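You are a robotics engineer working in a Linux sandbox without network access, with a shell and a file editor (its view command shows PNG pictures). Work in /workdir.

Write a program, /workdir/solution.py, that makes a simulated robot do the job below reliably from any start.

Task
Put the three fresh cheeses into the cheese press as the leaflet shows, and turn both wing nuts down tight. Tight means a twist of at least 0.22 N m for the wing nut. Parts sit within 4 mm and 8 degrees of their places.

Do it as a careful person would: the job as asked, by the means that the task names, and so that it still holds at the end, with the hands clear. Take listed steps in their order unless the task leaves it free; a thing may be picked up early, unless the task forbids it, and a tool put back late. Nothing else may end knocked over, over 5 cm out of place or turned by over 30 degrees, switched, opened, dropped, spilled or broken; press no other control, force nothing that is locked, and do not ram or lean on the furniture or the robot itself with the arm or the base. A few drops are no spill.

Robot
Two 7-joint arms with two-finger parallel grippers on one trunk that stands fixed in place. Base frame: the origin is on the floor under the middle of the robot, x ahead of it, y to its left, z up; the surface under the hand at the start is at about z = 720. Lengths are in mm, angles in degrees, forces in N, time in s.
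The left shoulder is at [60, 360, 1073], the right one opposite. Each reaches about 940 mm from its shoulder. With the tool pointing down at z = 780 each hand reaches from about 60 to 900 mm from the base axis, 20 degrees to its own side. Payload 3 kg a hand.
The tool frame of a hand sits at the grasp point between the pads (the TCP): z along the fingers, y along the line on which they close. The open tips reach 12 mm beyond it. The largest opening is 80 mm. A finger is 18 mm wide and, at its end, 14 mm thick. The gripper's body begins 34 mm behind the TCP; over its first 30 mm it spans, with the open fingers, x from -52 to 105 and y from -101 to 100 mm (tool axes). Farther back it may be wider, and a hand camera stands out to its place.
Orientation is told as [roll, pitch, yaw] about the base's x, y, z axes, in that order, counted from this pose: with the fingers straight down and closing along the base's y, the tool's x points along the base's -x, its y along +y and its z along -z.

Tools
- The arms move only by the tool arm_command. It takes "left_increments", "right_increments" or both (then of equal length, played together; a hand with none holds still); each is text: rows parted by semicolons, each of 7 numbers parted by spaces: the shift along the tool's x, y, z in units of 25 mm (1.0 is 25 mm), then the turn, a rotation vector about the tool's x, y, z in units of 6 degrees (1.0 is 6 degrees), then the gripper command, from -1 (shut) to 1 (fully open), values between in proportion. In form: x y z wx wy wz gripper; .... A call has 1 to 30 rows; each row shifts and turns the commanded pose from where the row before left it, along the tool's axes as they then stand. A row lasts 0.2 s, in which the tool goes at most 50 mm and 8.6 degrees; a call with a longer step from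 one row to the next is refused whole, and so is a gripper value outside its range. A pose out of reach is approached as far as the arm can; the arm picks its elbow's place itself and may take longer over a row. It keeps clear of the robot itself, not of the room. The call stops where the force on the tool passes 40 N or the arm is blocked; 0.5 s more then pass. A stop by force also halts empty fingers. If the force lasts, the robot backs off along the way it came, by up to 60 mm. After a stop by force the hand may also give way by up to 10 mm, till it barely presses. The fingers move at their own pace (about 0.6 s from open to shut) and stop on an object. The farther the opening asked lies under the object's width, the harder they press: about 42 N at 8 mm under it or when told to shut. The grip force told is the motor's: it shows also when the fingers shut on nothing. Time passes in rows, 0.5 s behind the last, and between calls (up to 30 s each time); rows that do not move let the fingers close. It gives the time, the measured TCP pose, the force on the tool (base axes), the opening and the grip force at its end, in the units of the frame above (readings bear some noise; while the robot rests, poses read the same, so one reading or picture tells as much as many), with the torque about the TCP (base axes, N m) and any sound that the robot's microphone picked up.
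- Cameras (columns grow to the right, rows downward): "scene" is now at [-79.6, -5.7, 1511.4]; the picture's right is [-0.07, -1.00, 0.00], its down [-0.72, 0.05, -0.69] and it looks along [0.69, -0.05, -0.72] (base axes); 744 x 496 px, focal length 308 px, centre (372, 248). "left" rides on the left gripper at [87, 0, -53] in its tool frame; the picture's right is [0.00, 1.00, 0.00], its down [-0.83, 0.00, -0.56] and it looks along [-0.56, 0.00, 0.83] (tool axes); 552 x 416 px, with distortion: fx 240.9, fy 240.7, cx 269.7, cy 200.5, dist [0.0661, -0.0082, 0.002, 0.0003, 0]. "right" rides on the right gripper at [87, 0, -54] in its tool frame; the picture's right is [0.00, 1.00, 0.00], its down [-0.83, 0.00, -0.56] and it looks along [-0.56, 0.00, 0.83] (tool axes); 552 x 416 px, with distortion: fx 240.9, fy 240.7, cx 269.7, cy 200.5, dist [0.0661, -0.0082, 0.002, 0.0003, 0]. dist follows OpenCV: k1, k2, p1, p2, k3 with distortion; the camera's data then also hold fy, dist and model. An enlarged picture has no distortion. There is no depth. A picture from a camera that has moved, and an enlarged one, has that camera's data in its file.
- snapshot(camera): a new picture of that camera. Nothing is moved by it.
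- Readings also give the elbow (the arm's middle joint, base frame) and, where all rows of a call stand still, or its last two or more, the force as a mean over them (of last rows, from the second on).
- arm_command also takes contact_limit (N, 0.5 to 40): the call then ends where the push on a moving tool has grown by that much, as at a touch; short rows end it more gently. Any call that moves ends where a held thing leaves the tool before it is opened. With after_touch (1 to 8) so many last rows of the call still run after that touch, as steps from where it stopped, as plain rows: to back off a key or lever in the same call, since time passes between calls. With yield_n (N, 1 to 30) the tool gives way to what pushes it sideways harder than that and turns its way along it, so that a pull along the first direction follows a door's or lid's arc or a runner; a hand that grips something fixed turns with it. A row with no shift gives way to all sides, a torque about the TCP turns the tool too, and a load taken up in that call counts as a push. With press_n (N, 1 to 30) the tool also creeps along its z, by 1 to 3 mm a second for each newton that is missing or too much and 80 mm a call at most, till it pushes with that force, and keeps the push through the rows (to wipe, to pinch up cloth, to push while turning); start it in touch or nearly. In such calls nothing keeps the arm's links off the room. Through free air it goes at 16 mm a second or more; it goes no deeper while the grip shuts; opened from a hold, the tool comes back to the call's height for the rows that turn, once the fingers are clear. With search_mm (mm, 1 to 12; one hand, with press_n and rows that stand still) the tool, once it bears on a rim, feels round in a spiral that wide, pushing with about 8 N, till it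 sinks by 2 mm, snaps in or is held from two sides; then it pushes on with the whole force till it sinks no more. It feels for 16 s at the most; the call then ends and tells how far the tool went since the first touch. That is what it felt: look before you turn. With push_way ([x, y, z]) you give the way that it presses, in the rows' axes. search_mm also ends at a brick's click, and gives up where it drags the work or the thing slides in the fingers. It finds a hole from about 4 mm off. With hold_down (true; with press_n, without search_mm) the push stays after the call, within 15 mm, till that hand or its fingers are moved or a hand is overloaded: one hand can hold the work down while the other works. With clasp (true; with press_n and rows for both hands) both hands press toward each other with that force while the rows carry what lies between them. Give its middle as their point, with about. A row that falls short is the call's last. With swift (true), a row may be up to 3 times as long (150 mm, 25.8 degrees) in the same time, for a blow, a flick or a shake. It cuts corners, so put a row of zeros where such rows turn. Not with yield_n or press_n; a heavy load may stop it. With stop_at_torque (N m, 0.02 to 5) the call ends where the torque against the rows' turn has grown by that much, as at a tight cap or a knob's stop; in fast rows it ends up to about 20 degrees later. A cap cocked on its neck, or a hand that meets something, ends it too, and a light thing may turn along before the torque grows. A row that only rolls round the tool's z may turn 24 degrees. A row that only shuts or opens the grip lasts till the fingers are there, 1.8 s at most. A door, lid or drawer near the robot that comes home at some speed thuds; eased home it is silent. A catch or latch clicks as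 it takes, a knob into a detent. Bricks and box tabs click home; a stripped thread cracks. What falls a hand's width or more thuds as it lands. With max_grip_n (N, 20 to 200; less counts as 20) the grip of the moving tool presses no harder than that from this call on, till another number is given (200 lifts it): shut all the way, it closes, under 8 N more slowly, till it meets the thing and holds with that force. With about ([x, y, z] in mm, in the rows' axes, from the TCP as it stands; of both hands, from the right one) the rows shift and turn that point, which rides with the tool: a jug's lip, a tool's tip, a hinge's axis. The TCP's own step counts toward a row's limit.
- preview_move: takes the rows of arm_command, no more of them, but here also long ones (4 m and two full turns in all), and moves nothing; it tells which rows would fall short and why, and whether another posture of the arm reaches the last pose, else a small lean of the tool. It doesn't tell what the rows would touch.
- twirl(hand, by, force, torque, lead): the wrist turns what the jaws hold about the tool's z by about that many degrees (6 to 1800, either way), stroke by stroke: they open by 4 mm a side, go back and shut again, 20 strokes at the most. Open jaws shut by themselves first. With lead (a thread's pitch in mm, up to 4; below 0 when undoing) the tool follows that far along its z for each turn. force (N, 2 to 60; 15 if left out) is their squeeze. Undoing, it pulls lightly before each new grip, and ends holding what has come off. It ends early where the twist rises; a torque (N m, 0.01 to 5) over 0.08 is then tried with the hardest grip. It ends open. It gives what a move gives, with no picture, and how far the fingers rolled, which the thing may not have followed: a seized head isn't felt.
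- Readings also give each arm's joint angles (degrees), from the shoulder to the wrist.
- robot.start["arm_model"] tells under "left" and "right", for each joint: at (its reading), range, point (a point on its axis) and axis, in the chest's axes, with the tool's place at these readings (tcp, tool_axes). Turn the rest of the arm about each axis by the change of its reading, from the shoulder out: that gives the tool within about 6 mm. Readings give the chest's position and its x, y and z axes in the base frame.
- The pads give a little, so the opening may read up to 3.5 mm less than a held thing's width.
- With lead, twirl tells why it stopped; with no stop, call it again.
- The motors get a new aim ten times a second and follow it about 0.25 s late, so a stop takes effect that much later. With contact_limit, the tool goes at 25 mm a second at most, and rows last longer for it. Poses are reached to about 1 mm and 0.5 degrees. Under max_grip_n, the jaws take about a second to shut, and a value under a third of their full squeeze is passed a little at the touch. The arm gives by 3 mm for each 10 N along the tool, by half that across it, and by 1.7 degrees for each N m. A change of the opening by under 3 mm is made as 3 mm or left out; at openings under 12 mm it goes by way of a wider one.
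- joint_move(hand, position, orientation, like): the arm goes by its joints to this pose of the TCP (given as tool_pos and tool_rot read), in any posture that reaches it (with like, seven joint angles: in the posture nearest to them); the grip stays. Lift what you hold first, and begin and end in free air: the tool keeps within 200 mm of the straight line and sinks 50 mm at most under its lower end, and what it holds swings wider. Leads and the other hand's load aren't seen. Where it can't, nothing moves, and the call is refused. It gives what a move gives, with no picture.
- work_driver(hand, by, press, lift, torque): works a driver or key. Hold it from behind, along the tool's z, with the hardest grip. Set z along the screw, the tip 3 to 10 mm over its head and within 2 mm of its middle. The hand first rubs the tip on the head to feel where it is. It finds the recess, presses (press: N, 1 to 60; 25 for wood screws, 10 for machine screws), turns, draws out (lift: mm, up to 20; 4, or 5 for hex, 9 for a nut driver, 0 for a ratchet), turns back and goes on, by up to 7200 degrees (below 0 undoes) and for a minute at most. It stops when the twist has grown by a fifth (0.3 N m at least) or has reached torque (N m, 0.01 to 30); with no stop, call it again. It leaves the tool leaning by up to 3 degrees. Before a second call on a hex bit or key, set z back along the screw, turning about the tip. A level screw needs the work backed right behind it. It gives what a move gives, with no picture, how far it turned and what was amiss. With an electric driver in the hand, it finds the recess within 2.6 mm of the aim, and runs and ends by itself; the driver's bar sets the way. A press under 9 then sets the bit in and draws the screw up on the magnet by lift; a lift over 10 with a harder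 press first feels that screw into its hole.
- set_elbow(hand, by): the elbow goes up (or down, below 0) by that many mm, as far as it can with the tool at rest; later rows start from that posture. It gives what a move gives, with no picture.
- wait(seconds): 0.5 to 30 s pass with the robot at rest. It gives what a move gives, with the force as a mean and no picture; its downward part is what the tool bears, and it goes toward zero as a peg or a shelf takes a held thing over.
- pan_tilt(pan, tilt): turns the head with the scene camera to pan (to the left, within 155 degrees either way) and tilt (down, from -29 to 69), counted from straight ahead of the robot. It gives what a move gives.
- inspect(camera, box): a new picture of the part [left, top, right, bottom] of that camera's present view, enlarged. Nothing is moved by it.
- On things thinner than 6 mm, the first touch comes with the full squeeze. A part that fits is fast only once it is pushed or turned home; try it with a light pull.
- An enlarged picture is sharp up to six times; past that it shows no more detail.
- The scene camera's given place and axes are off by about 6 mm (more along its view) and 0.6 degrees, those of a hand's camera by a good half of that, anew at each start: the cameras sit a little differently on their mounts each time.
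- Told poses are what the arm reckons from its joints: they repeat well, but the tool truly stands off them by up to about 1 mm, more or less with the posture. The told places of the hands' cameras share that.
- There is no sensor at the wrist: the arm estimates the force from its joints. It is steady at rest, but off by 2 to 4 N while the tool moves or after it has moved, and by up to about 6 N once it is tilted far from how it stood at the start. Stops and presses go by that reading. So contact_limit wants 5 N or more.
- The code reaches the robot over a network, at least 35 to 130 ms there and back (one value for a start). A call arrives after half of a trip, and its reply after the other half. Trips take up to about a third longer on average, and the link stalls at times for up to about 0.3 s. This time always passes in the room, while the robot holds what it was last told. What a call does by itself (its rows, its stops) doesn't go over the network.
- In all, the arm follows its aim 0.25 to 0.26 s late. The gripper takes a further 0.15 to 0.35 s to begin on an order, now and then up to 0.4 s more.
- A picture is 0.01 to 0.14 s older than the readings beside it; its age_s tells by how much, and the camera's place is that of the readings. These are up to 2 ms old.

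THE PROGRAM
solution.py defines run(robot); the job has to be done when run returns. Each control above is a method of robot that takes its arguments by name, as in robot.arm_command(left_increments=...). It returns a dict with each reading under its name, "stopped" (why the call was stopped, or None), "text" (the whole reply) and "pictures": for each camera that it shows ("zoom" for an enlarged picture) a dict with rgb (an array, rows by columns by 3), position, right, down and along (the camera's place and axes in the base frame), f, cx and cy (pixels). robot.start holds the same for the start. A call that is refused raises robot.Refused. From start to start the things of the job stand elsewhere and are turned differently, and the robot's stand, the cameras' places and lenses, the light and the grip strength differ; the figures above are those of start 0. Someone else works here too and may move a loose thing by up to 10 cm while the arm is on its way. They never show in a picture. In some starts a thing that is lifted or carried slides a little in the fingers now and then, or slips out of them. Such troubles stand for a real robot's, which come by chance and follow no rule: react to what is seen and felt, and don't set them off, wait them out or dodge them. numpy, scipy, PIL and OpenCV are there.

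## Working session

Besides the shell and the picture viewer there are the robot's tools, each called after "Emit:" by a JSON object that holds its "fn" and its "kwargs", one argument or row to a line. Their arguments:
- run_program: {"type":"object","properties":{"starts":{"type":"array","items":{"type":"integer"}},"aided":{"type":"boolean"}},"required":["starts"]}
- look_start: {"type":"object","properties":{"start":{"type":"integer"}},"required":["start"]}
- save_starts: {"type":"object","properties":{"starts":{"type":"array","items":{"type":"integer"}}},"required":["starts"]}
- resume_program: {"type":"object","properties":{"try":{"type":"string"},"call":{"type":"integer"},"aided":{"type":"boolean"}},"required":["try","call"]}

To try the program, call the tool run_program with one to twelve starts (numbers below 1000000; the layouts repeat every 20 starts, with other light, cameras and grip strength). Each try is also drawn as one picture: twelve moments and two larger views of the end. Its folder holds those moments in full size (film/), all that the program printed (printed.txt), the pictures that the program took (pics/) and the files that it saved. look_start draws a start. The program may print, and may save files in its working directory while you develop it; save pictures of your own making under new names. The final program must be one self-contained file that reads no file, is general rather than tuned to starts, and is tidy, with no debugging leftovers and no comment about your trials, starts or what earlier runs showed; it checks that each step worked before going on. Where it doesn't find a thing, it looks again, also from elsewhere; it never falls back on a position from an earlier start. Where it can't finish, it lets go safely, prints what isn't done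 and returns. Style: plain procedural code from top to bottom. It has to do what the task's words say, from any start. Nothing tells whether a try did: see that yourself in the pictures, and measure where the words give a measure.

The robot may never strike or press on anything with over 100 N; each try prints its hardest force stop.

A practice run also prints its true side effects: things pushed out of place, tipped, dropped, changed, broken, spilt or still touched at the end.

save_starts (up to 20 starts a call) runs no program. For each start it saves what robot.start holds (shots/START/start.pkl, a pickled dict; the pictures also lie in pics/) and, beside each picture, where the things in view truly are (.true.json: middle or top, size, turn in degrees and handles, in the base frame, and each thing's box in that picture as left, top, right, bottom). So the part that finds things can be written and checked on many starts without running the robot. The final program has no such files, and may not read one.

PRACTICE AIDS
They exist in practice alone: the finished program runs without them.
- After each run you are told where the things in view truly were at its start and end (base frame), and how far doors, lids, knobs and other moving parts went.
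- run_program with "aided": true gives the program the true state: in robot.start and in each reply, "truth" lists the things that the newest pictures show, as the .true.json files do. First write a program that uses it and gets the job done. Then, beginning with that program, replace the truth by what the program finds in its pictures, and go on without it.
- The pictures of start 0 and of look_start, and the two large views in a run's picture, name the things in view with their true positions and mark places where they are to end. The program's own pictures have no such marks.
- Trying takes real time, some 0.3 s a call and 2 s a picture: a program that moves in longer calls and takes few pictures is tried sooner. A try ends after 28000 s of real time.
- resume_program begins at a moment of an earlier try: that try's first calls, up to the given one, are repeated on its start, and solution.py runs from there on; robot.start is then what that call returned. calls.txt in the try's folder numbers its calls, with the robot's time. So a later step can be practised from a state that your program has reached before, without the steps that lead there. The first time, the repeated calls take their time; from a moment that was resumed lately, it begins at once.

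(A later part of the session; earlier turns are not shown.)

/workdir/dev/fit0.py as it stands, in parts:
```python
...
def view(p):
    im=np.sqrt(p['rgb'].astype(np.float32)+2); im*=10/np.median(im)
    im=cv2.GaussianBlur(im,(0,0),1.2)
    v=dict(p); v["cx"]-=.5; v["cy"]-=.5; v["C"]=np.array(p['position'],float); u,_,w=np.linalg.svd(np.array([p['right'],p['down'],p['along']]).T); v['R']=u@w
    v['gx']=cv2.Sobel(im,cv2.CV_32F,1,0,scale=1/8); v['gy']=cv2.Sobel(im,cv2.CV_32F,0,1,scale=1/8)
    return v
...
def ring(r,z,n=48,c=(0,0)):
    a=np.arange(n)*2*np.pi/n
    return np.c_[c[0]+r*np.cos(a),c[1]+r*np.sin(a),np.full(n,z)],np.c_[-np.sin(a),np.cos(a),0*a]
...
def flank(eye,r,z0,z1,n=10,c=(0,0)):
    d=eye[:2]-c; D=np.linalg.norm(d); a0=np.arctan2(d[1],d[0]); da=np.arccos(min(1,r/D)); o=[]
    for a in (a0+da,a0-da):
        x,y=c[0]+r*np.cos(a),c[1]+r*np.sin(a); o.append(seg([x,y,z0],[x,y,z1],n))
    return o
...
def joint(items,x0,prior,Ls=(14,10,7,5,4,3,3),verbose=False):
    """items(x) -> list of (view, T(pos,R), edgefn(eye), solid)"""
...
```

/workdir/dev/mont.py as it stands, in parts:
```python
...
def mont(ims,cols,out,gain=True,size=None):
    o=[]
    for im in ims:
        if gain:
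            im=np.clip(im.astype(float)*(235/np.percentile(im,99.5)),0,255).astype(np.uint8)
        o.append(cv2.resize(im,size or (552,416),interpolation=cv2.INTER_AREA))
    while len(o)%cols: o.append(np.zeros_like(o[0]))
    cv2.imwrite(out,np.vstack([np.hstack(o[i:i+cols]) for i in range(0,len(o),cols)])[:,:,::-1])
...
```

View /workdir/a.png

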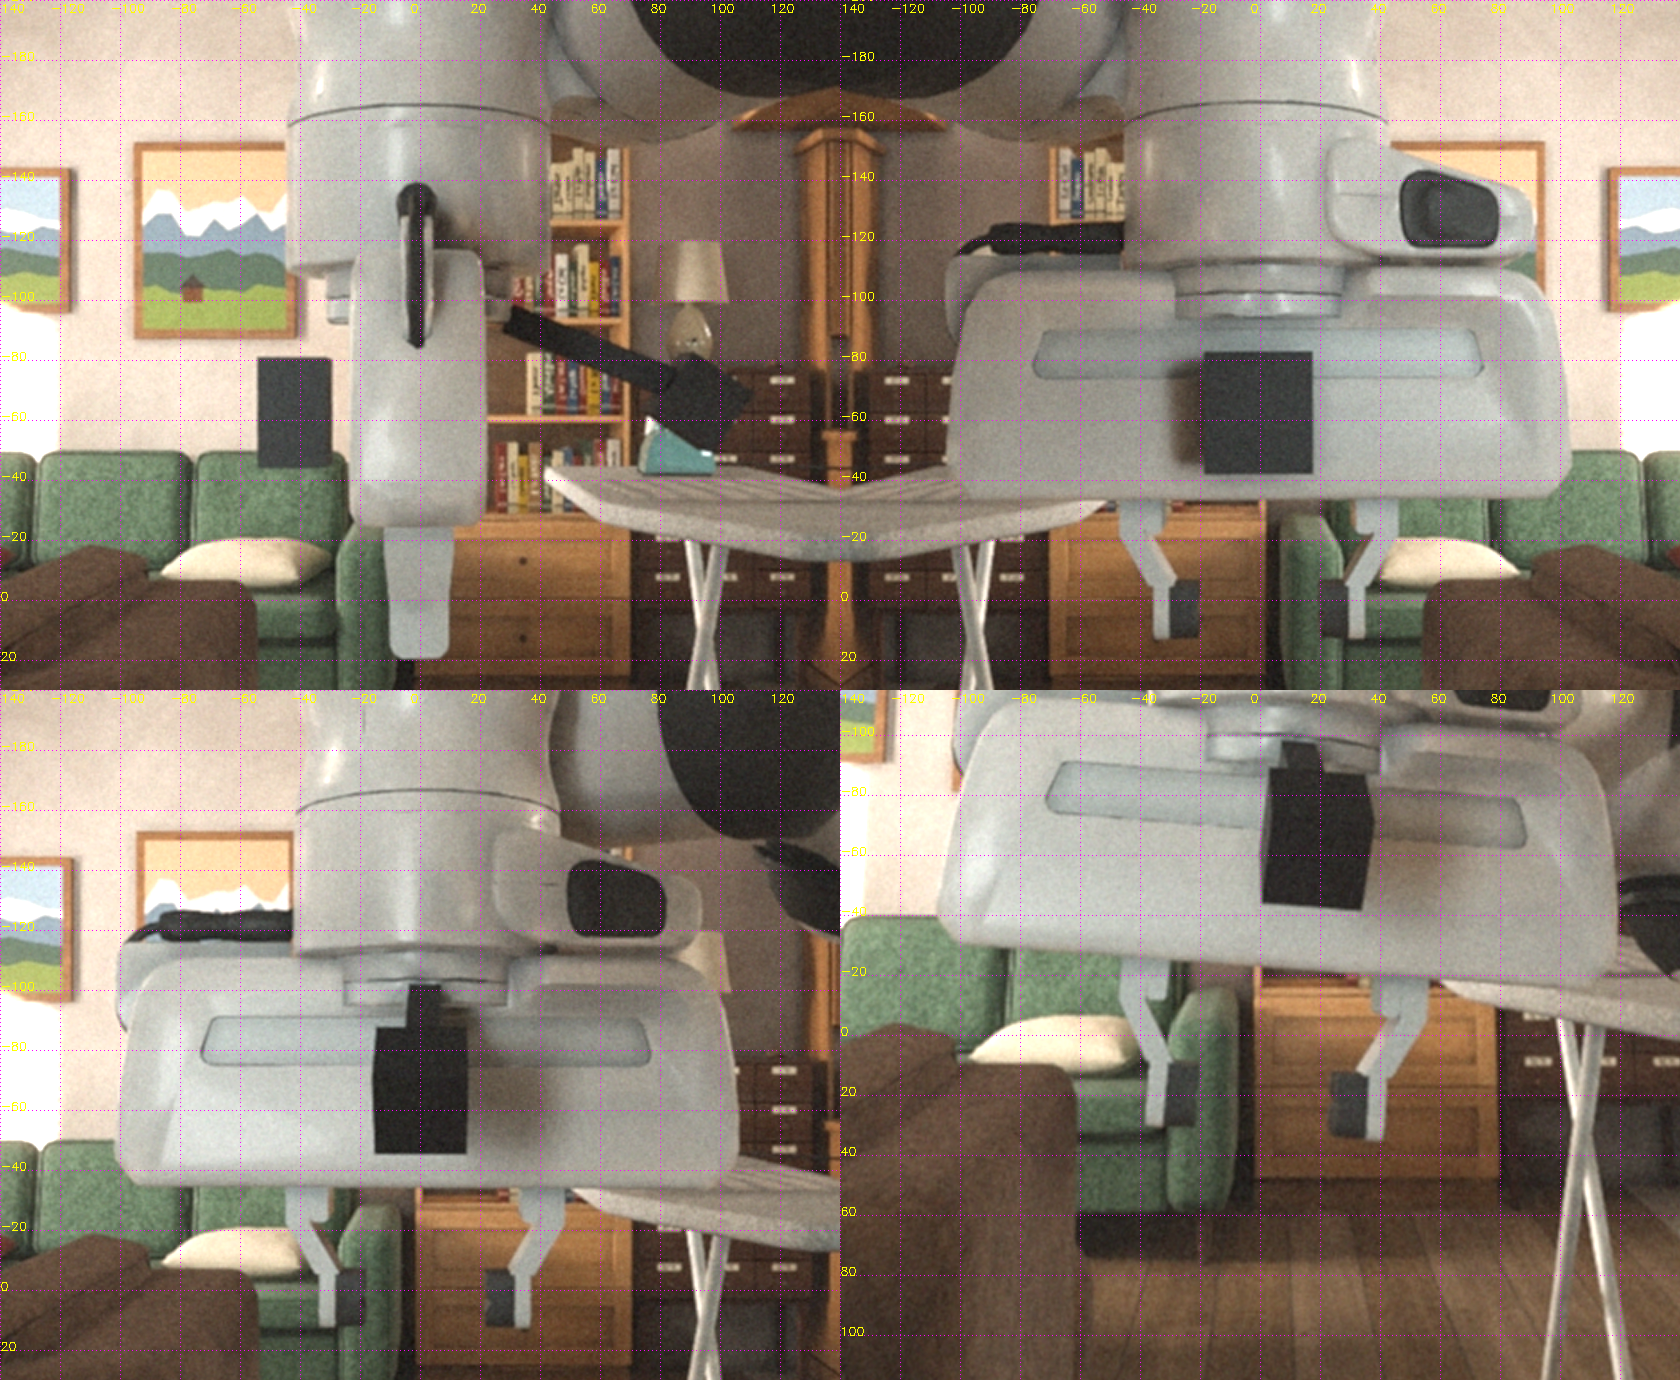

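View /workdir/b.png

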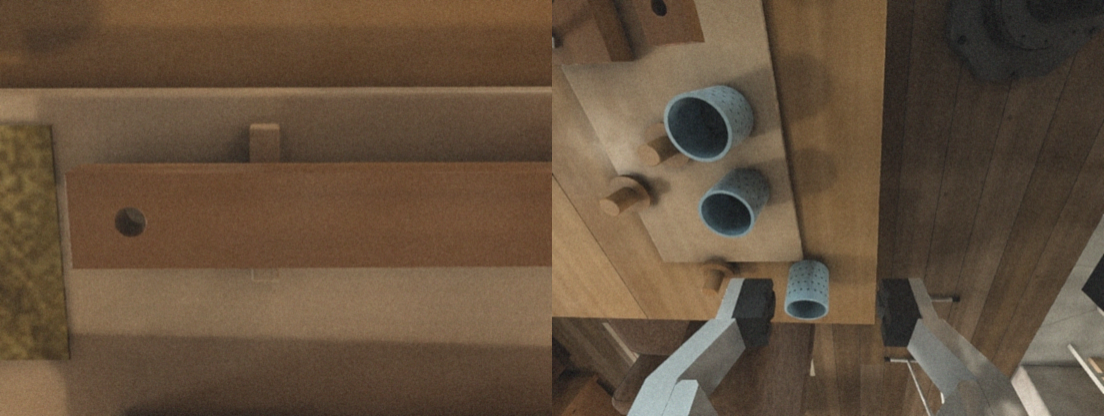

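```bash
cd /workdir/dev; cat > g6.py <<'EOF'
from g2 import *
xf=pickle.load(open('fing.pkl','rb'))
HE={'left':xf[:6]+[1.05,0,-.4,0,0,0],'right':xf[6:12]+[1.05,0,-.4,0,0,0]}
L=[fix(view(p),HE[p['hand']]) if p['hand']!='scene' else None for p in pickle.load(open('../runs/003_start0/log.pkl','rb'))]
L+=[fix(view(p),HE[p['hand']]) for p in pickle.load(open('../runs/006_start0/log.pkl','rb'))[4:5]]
def run(groups,model,g,gp,Ls=(20,20,14,10,10,7,5,4,3,3,3),pp=(2,2,2,2,2,2)):
    idx=[(k,i) for k,gr in enumerate(groups) for i in gr[0]]; n=len(groups); m=len(idx)
    def items(x):
        o=[]
        for j,(k,i) in enumerate(idx):
            v=dict(L[i]); v['C']=v['C']+x[6*n+3*j:6*n+3*j+3]; o.append((v,T(x[6*k:6*k+6],groups[k][2]),*model(x[6*n+3*m:])))
        return o
    x,ims,e=joint(items,np.r_[np.concatenate([list(p[1])+[0]*3 for p in groups]),np.zeros(3*m),g],np.r_[list(pp)*n,[.1]*3*m,gp],Ls=Ls)
    print(model.__name__,'err',e); print(x[:6*n].reshape(-1,6)); print(x[6*n:6*n+3*m].reshape(-1,3).T); print(x[6*n+3*m:]); return ims
def mould(g):
    r,ri,h,b,r0,c=g
    ed=lambda eye:cat([ring(r,h),ring(ri,h),ring(ri,b),ring(r,c),ring(r0,0)]+flank(eye,r,c,h))
    def so(Q):
        a,z=rz(Q); return (z>.1)&(z<h-.1)&(a<np.interp(z,[0,c],[r0,r])-.1)&((a>ri+.1)|(z<b-.1))
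    return ed,so
def fol(g):
    r,t,rs,h,rt,c,c0=g
    ed=lambda eye:cat([ring(r,c0),ring(r,t),ring(rs,t,24),ring(rs,h-c,24),ring(rt,h,24)]+flank(eye,rs,t,h-c)+flank(eye,r,c0,t,3))
    def so(Q):
        a,z=rz(Q); return (z>.1)&(((z<t-.1)&(a<r-.1))|((z<h-.1)&(a<np.interp(z,[h-c,h],[rs,rt])-.1)))
    return ed,so
I=np.eye(3)
ims=run([([8,9,10,11],[718,-280,732],I)],cheese,[25.5,22.5,40,4,22.5,4],[.1,.3,.1,.1,.1,.1])
RA=Rot.from_rotvec([0,-np.radians(20),0]).as_matrix()@np.array([[1,0,0],[0,0,1],[0,-1,0.]])
RB=Rot.from_rotvec([np.radians(10),0,0]).as_matrix()@Rot.from_rotvec([0,0,np.radians(3)]).as_matrix()@np.array([[1,0,0],[0,0,1],[0,-1,0.]])
ims=run([(range(4),[615,-345,729],RA),(range(4,8),[674,-488,729],RB)],nut,[9,11,4.3,1.8, 8.5,3., 17,5, 21,14, 19,22, 12.5,22, 7.5,11],[.02]+[.1]*15,Ls=(14,14,10,10,7,5,5,4,3,3,3,3))
ims+=run([([18,19,20],[678,255,730],I)],mould,[30,26.7,62,5,28,3],[.1,1,.1,3,.01,.2])[:1]
run([([21,22,23],[753,192,730],I)],fol,[26,10,12,42,11,1,3],[.1,.2,.2,.1,.2,.2,.2])
Rb=Rot.from_euler('z',-2,degrees=True).as_matrix()
ims+=run([([12,13,14,15],[801,-42,730],Rb)],bed,[48,148,30,31,78,6,129,4,144,100],[.1,.1,3,2,3,2,3,.01,.01,.01],Ls=(10,10,10,7,7,5,4,3,3,3),pp=[2,2,.3,.3,.3,1])[:2]
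ims+=run([([16,17,26],[663,-45,742],I)],beam,[16,148,18,129,4.8],[.1,.001,.1,4,2],Ls=(20,20,14,10,7,5,4,3,3))[:1]
mont(ims,4,'../a.png',False,size=(470,354))
EOF
time python3 g6.py
```

```text
cheese err 0.2613499637107216
[[ 717.16 -280.16  732.03    0.08   -0.06    0.  ]]
[[ 0.31 -0.1   0.11 -0.32]
 [ 0.04 -0.15  0.12 -0.01]
 [-0.01 -0.04  0.13 -0.08]]
[25.53 22.45 39.97  4.05 22.49  4.02]
nut err 0.40097356232796455
[[ 615.2  -345.33  728.63   -0.2     0.6     0.56]
 [ 674.52 -488.48  728.62   -0.13    0.06    0.03]]
[[ 0.27 -0.07  0.2  -0.4   0.09  0.1  -0.02 -0.18]
 [ 0.15 -0.13  0.07 -0.09  0.29 -0.13 -0.09 -0.07]
 [ 0.   -0.05  0.09 -0.04  0.01  0.1  -0.11  0.  ]]
[ 9.01 11.13  4.38  1.67  8.59  2.67 16.94  5.03 21.   14.02 18.99 22.1  12.24 22.1   7.21 11.13]
mould err 0.3305172721017604
[[676.61 255.18 730.58   0.04   0.05   0.  ]]
[[ 0.7   0.14 -0.83]
 [ 0.04 -0.02 -0.02]
 [ 0.01  0.21 -0.22]]
[29.91 26.55 61.91  7.72 28.    3.13]
fol err 0.2688828310496056
[[752.81 192.62 731.17  -0.     0.05   0.  ]]
[[ 0.22  0.09 -0.31]
 [ 0.14 -0.17  0.04]
 [ 0.02  0.06 -0.08]]
[25.9  10.09 12.02 41.97 10.95  0.97  3.03]
bed err 0.4688673320184366
[[801.7  -41.57 729.93   0.05  -0.17   0.15]]
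[[ 0.01  0.12 -0.09 -0.05]
 [ 0.01 -0.15  0.2  -0.07]
 [-0.    0.14 -0.02 -0.1 ]]
[ 47.98 147.94  31.07  30.96  78.33   8.47 128.07   4.   144.   100.  ]
beam err 0.31218572073320394
[[662.54 -44.82 741.72   0.04  -0.35   0.3 ]]
[[-0.15 -0.02  0.17]
 [ 0.04  0.04 -0.09]
 [-0.04 -0.05  0.08]]
[ 15.95 148.    17.96 128.23   4.91]
real	0m6.356s
user	0m7.731s
sys	0m0.573s
```

View /workdir/a.png

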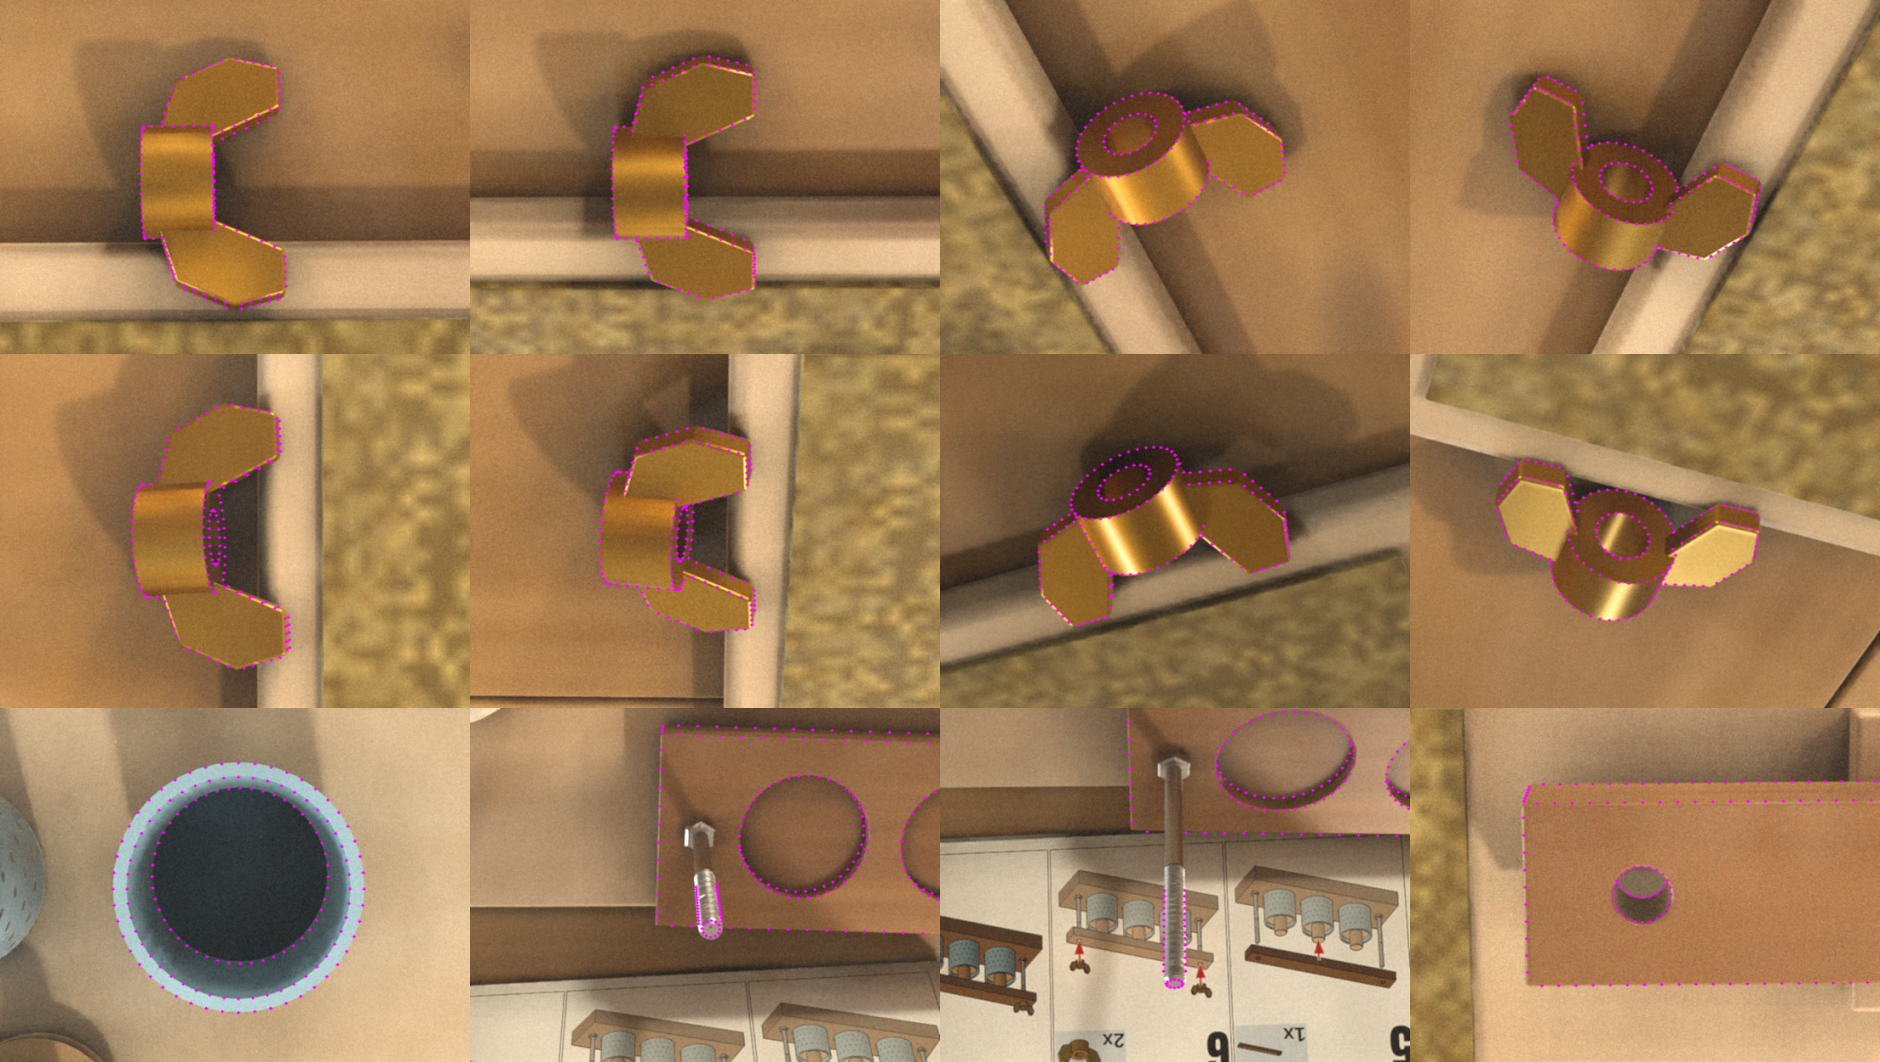

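```bash
cd /workdir; ls -la . dev runs; cat dev/base0.py; cat dev/fit0.py
```

```text
.:
total 10008
drwxr-xr-x  7 agent agent    4096 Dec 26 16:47 .
drwxr-xr-x 22 root  root     4096 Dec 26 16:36 ..
-rw-r--r--  1 agent agent 3116941 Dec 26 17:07 a.png
-rw-r--r--  1 agent agent   25046 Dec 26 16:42 all.txt
-rw-r--r--  1 agent agent  702332 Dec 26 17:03 b.png
-rw-r--r--  1 agent agent 3213651 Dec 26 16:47 c.png
drwxr-xr-x  2 agent agent    4096 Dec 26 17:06 dev
-rw-r--r--  1 agent agent 3142883 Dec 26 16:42 m_scene.png
drwxr-xr-x  2 agent agent    4096 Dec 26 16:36 pics
drwxr-xr-x  9 agent agent    4096 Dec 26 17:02 runs
drwxr-xr-x 22 agent agent    4096 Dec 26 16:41 shots
-rw-r--r--  1 agent agent    5698 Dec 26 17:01 solution.py
drwxr-xr-x  3 agent agent    4096 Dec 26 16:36 start0

dev:
total 72
drwxr-xr-x 2 agent agent 4096 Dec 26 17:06 .
drwxr-xr-x 7 agent agent 4096 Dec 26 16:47 ..
-rw-r--r-- 1 agent agent 2549 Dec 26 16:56 ba.py
-rw-r--r-- 1 agent agent 3271 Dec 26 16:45 base0.py
-rw-r--r-- 1 agent agent 1394 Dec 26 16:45 e1.py
-rw-r--r-- 1 agent agent 2716 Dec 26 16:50 e2.py
-rw-r--r-- 1 agent agent  888 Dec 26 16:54 e3.py
-rw-r--r-- 1 agent agent 2427 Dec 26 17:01 e4.py
-rw-r--r-- 1 agent agent  871 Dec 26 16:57 fing.pkl
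-rw-r--r-- 1 agent agent 3918 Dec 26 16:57 fit0.py
-rw-r--r-- 1 agent agent 1961 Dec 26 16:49 g1.py
-rw-r--r-- 1 agent agent 3007 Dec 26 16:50 g2.py
-rw-r--r-- 1 agent agent 1243 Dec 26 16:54 g3.py
-rw-r--r-- 1 agent agent 1902 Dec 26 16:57 g4.py
-rw-r--r-- 1 agent agent 1233 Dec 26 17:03 g5.py
-rw-r--r-- 1 agent agent 2623 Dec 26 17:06 g6.py
-rw-r--r-- 1 agent agent  671 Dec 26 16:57 he.pkl
-rw-r--r-- 1 agent agent  605 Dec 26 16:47 mont.py

runs:
total 36
drwxr-xr-x 9 agent agent 4096 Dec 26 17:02 .
drwxr-xr-x 7 agent agent 4096 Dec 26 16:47 ..
drwxr-xr-x 4 agent agent 4096 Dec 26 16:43 002_start0
drwxr-xr-x 4 agent agent 4096 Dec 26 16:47 003_start0
drwxr-xr-x 4 agent agent 4096 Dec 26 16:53 004_start0
drwxr-xr-x 4 agent agent 4096 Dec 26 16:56 005_start0
drwxr-xr-x 4 agent agent 4096 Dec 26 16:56 005_start13
drwxr-xr-x 4 agent agent 4096 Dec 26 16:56 005_start5
drwxr-xr-x 4 agent agent 4096 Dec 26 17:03 006_start0
import numpy as np, cv2, pickle, os, time
from scipy.spatial.transform import Rotation as Rot
R0=np.diag([-1.,1,-1])
S={}
def rpy2R(r): return Rot.from_euler('xyz',r,degrees=True).as_matrix()@R0
def R2rpy(R): return Rot.from_matrix(R@R0).as_euler('xyz',degrees=True)
def init(robot):
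    S['robot']=robot; S['r']=robot.start; S['grip']={'left':1.,'right':1.}; S['log']=[]; S['mount']={}
    for h in ('left','right'):
        if h in robot.start['pictures']:
            p=robot.start['pictures'][h]; P,R=pose(h)
            S['mount'][h]=(R.T@(p['position']-P), R.T@np.array([p['right'],p['down'],p['along']]).T, p)
        else:
            p=robot.snapshot(camera=h)['pictures'][h]; P,R=pose(h)
            S['mount'][h]=(R.T@(p['position']-P), R.T@np.array([p['right'],p['down'],p['along']]).T, p)
def call(name,**k):
    r=getattr(S['robot'],name)(**k)
    if 'left_tool_pos' in r: S['r']=r
    if r.get('stopped'): print('STOPPED',name,r['stopped'])
    return r
def pose(h): return np.array(S['r'][h+'_tool_pos']),rpy2R(S['r'][h+'_tool_rot'])
def rows(P,R,P1,R1,g,step=40,ang=8,n=None):
    w=Rot.from_matrix(R.T@R1).as_rotvec()
    n=n or max(1,int(np.ceil(max(np.linalg.norm(P1-P)/step,np.degrees(np.linalg.norm(w))/ang))))
    out=[]
    for i in range(n):
        Ri=R@Rot.from_rotvec(w*i/n).as_matrix()
        out.append(list(Ri.T@(P1-P)/n/25)+list(np.degrees(w)/n/6)+[g])
    return out
def txt(rs): return ';'.join(' '.join('%.4f'%v for v in r) for r in rs)
def move(h,P1,R1=None,step=40,ang=8,**k):
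    P,R=pose(h); R1=R if R1 is None else R1
    rs=rows(P,R,np.array(P1,float),R1,S['grip'][h],step,ang)
    for i in range(0,len(rs),30):
        r=call('arm_command',**{h+'_increments':txt(rs[i:i+30])},**k)
        if r['stopped']: break
    return r
def grip(h,w,n=1,**k):
    S['grip'][h]=w/40-1
    return call('arm_command',**{h+'_increments':txt([[0]*6+[S['grip'][h]]]*n)},**k)
def show(h,tag=''):
    r=S['r']; print(tag,h,'t',r['t'],r[h+'_tool_pos'],r[h+'_tool_rot'],'F',r[h+'_wrist_force'],'M',r[h+'_moment'],'w',r[h+'_gripper_width'],r[h+'_finger_force'],'q',r[h+'_joint angles'])
def keep(r,key,h,tag):
    p=dict(r['pictures'][key]); p['hand']=h; p['tag']=tag; p['truth']=r.get('truth')
    if h!='scene': p['tool']=pose(h); p['width']=S['r'][h+'_gripper_width']; p['q']=S['r'][h+'_joint angles']
    S['log'].append(p); return p
def snap(h,tag=''):
    return keep(call('snapshot',camera=h),h,h,tag)
def zoom(h,X,rad,tag=''):
    if h=='scene':
        p=S['scene']; C=p['position']; Rc=np.array([p['right'],p['down'],p['along']]).T; dist=np.zeros(5)
    else:
        P,R=pose(h); t,M,p=S['mount'][h]; C=P+R@t; Rc=R@M; dist=p.get('dist',np.zeros(5))
    v=Rc.T@(np.array(X,float)-C); x,y=v[:2]/v[2]; r2=x*x+y*y; k=1+dist[0]*r2+dist[1]*r2*r2
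    u,w=p['cx']+p['f']*x*k,p['cy']+p['f']*y*k
    H,W=p['rgb'].shape[:2]
    b=min(H/2,p['f']*rad/v[2]*np.sqrt(1+r2)); a=b*W/H
    u=np.clip(u,a,W-a); w=np.clip(w,b,H-b)
    return keep(call('inspect',camera=h,box=[int(round(z)) for z in (u-a,w-b,u+a,w+b)]),'zoom',h,tag)
def aim(h,X,d,rpy):
    """put the camera's axis through X at distance d"""
    R=rpy2R(rpy); t,M,p=S['mount'][h]
    return np.array(X,float)-R@M[:,2]*d-R@t,R
def dump(name='log.pkl'):
    pickle.dump(S['log'],open(name,'wb'))
import numpy as np, cv2, pickle
from scipy.spatial.transform import Rotation as Rot
from scipy.optimize import least_squares
from scipy.ndimage import map_coordinates
def unit(v): return v/np.linalg.norm(v,axis=-1,keepdims=True)
def view(p):
    im=np.sqrt(p['rgb'].astype(np.float32)+2); im*=10/np.median(im)
    im=cv2.GaussianBlur(im,(0,0),1.2)
    v=dict(p); v["cx"]-=.5; v["cy"]-=.5; v["C"]=np.array(p['position'],float); u,_,w=np.linalg.svd(np.array([p['right'],p['down'],p['along']]).T); v['R']=u@w
    v['gx']=cv2.Sobel(im,cv2.CV_32F,1,0,scale=1/8); v['gy']=cv2.Sobel(im,cv2.CV_32F,0,1,scale=1/8)
    return v
def proj(v,X):
    q=(X-v['C'])@v['R']; return q[...,:2]/q[...,2:]*v['f']+[v['cx'],v['cy']]
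def ring(r,z,n=48,c=(0,0)):
    a=np.arange(n)*2*np.pi/n
    return np.c_[c[0]+r*np.cos(a),c[1]+r*np.sin(a),np.full(n,z)],np.c_[-np.sin(a),np.cos(a),0*a]
def seg(p,q,n=8):
    p,q=np.array(p,float),np.array(q,float); s=(np.arange(n)[:,None]+.8)/(n+.6)
    return p+s*(q-p),np.tile(unit(q-p),(n,1))
def flank(eye,r,z0,z1,n=10,c=(0,0)):
    d=eye[:2]-c; D=np.linalg.norm(d); a0=np.arctan2(d[1],d[0]); da=np.arccos(min(1,r/D)); o=[]
    for a in (a0+da,a0-da):
        x,y=c[0]+r*np.cos(a),c[1]+r*np.sin(a); o.append(seg([x,y,z0],[x,y,z1],n))
    return o
def cat(o): return np.vstack([a for a,b in o]),np.vstack([b for a,b in o])
def visible(P,eye,solid):
    s=np.r_[.4,.8,np.arange(1.5,70,1.5)]
    Q=P[:,None]+unit(eye-P)[:,None]*s[:,None]
    return ~solid(Q).any(1)
def search(v,uv,n,L):
    s=np.arange(-L,L+1.); q=(uv[:,None]+n[:,None]*s[:,None]).astype(np.float32)
    gx=cv2.remap(v['gx'],q[...,0],q[...,1],cv2.INTER_LINEAR); gy=cv2.remap(v['gy'],q[...,0],q[...,1],cv2.INTER_LINEAR)
    gn=((gx*n[:,None,None,0]+gy*n[:,None,None,1])**2).sum(-1); gt=((gx*n[:,None,None,1]-gy*n[:,None,None,0])**2).sum(-1)
    e=np.sqrt(np.maximum(gn-2*gt,0))
    pk=(e[:,1:-1]>=e[:,:-2])&(e[:,1:-1]>e[:,2:])
    sc=pk*np.sqrt(e[:,1:-1])*np.exp(-(s[1:-1]/L)**2*1.5)
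    i=sc.argmax(1)+1; r=np.arange(len(i)); a,b,c=e[r,i-1],e[r,i],e[r,i+1]
    off=s[i]+np.clip(.5*(a-c)/np.minimum(a-2*b+c,-1e-6),-.5,.5)
    return off,np.where(sc.max(1)>0,b/(b+.1),0)*(b>0.05)
def fix(v,he):
    P,R=v['tool']; w=dict(v); w['C']=v['C']+R@he[:3]; w['R']=R@Rot.from_rotvec(he[3:]/100).as_matrix()@R.T@v['R']; return w
def joint(items,x0,prior,Ls=(14,10,7,5,4,3,3),verbose=False):
    """items(x) -> list of (view, T(pos,R), edgefn(eye), solid)"""
    x=np.array(x0,float); x0=x.copy()
    def pts(x):
        o=[]
        for v,(p,R),ed,so in items(x):
            eye=R.T@(v['C']-p); P,T=ed(eye); o.append((v,P,T,eye,so,p,R))
        return o
    for L in Ls:
        M=[]
        for v,P,T,eye,so,p,R in pts(x):
            uv=proj(v,P@R.T+p); t=unit(proj(v,(P+.1*T)@R.T+p)-uv); n=np.c_[-t[:,1],t[:,0]]
            H,W=v['rgb'].shape[:2]
            ok=visible(P,eye,so)&(uv>3).all(1)&(uv<[W-3,H-3]).all(1)
            off,w=search(v,uv,n,L); M.append((uv+n*off[:,None],n,w*ok))
        def res(x):
            return np.concatenate([((proj(v,P@R.T+p)-m[0])*m[1]).sum(1)*m[2] for (v,P,T,eye,so,p,R),m in zip(pts(x),M)]+[(x-x0)/prior])
        f=res(x); J=np.array([(res(x+d*1e-3)-f)/1e-3 for d in np.eye(len(x))]).T
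        dx=np.zeros(len(x))
        for it in range(8):
            e=f+J@dx; w=1/(1+(e/(L/5))**2); w[-len(x):]=1
            dx=-np.linalg.solve(J.T@(J*w[:,None]),J.T@(w*f))
        x=x+dx; fun=res(x)
    ims=[]
    for (v,P,T,eye,so,p,R),m in zip(pts(x),M):
        im=np.clip(v['rgb']*(235/np.percentile(v['rgb'],99.5)),0,255).astype(np.uint8).copy()
        for q,ok in zip(proj(v,P@R.T+p),visible(P,eye,so)):
            if ok: cv2.circle(im,tuple(int(z) for z in np.round(q*16)),20,(255,0,255),-1,cv2.LINE_AA,4)
        ims.append(im)
    return x,ims,np.median(np.abs(fun[fun!=0]))
def T(x,R=np.eye(3)): return x[:3],Rot.from_rotvec(x[3:6]/30).as_matrix()@R
def rz(Q): return np.hypot(Q[...,0],Q[...,1]),Q[...,2]
```

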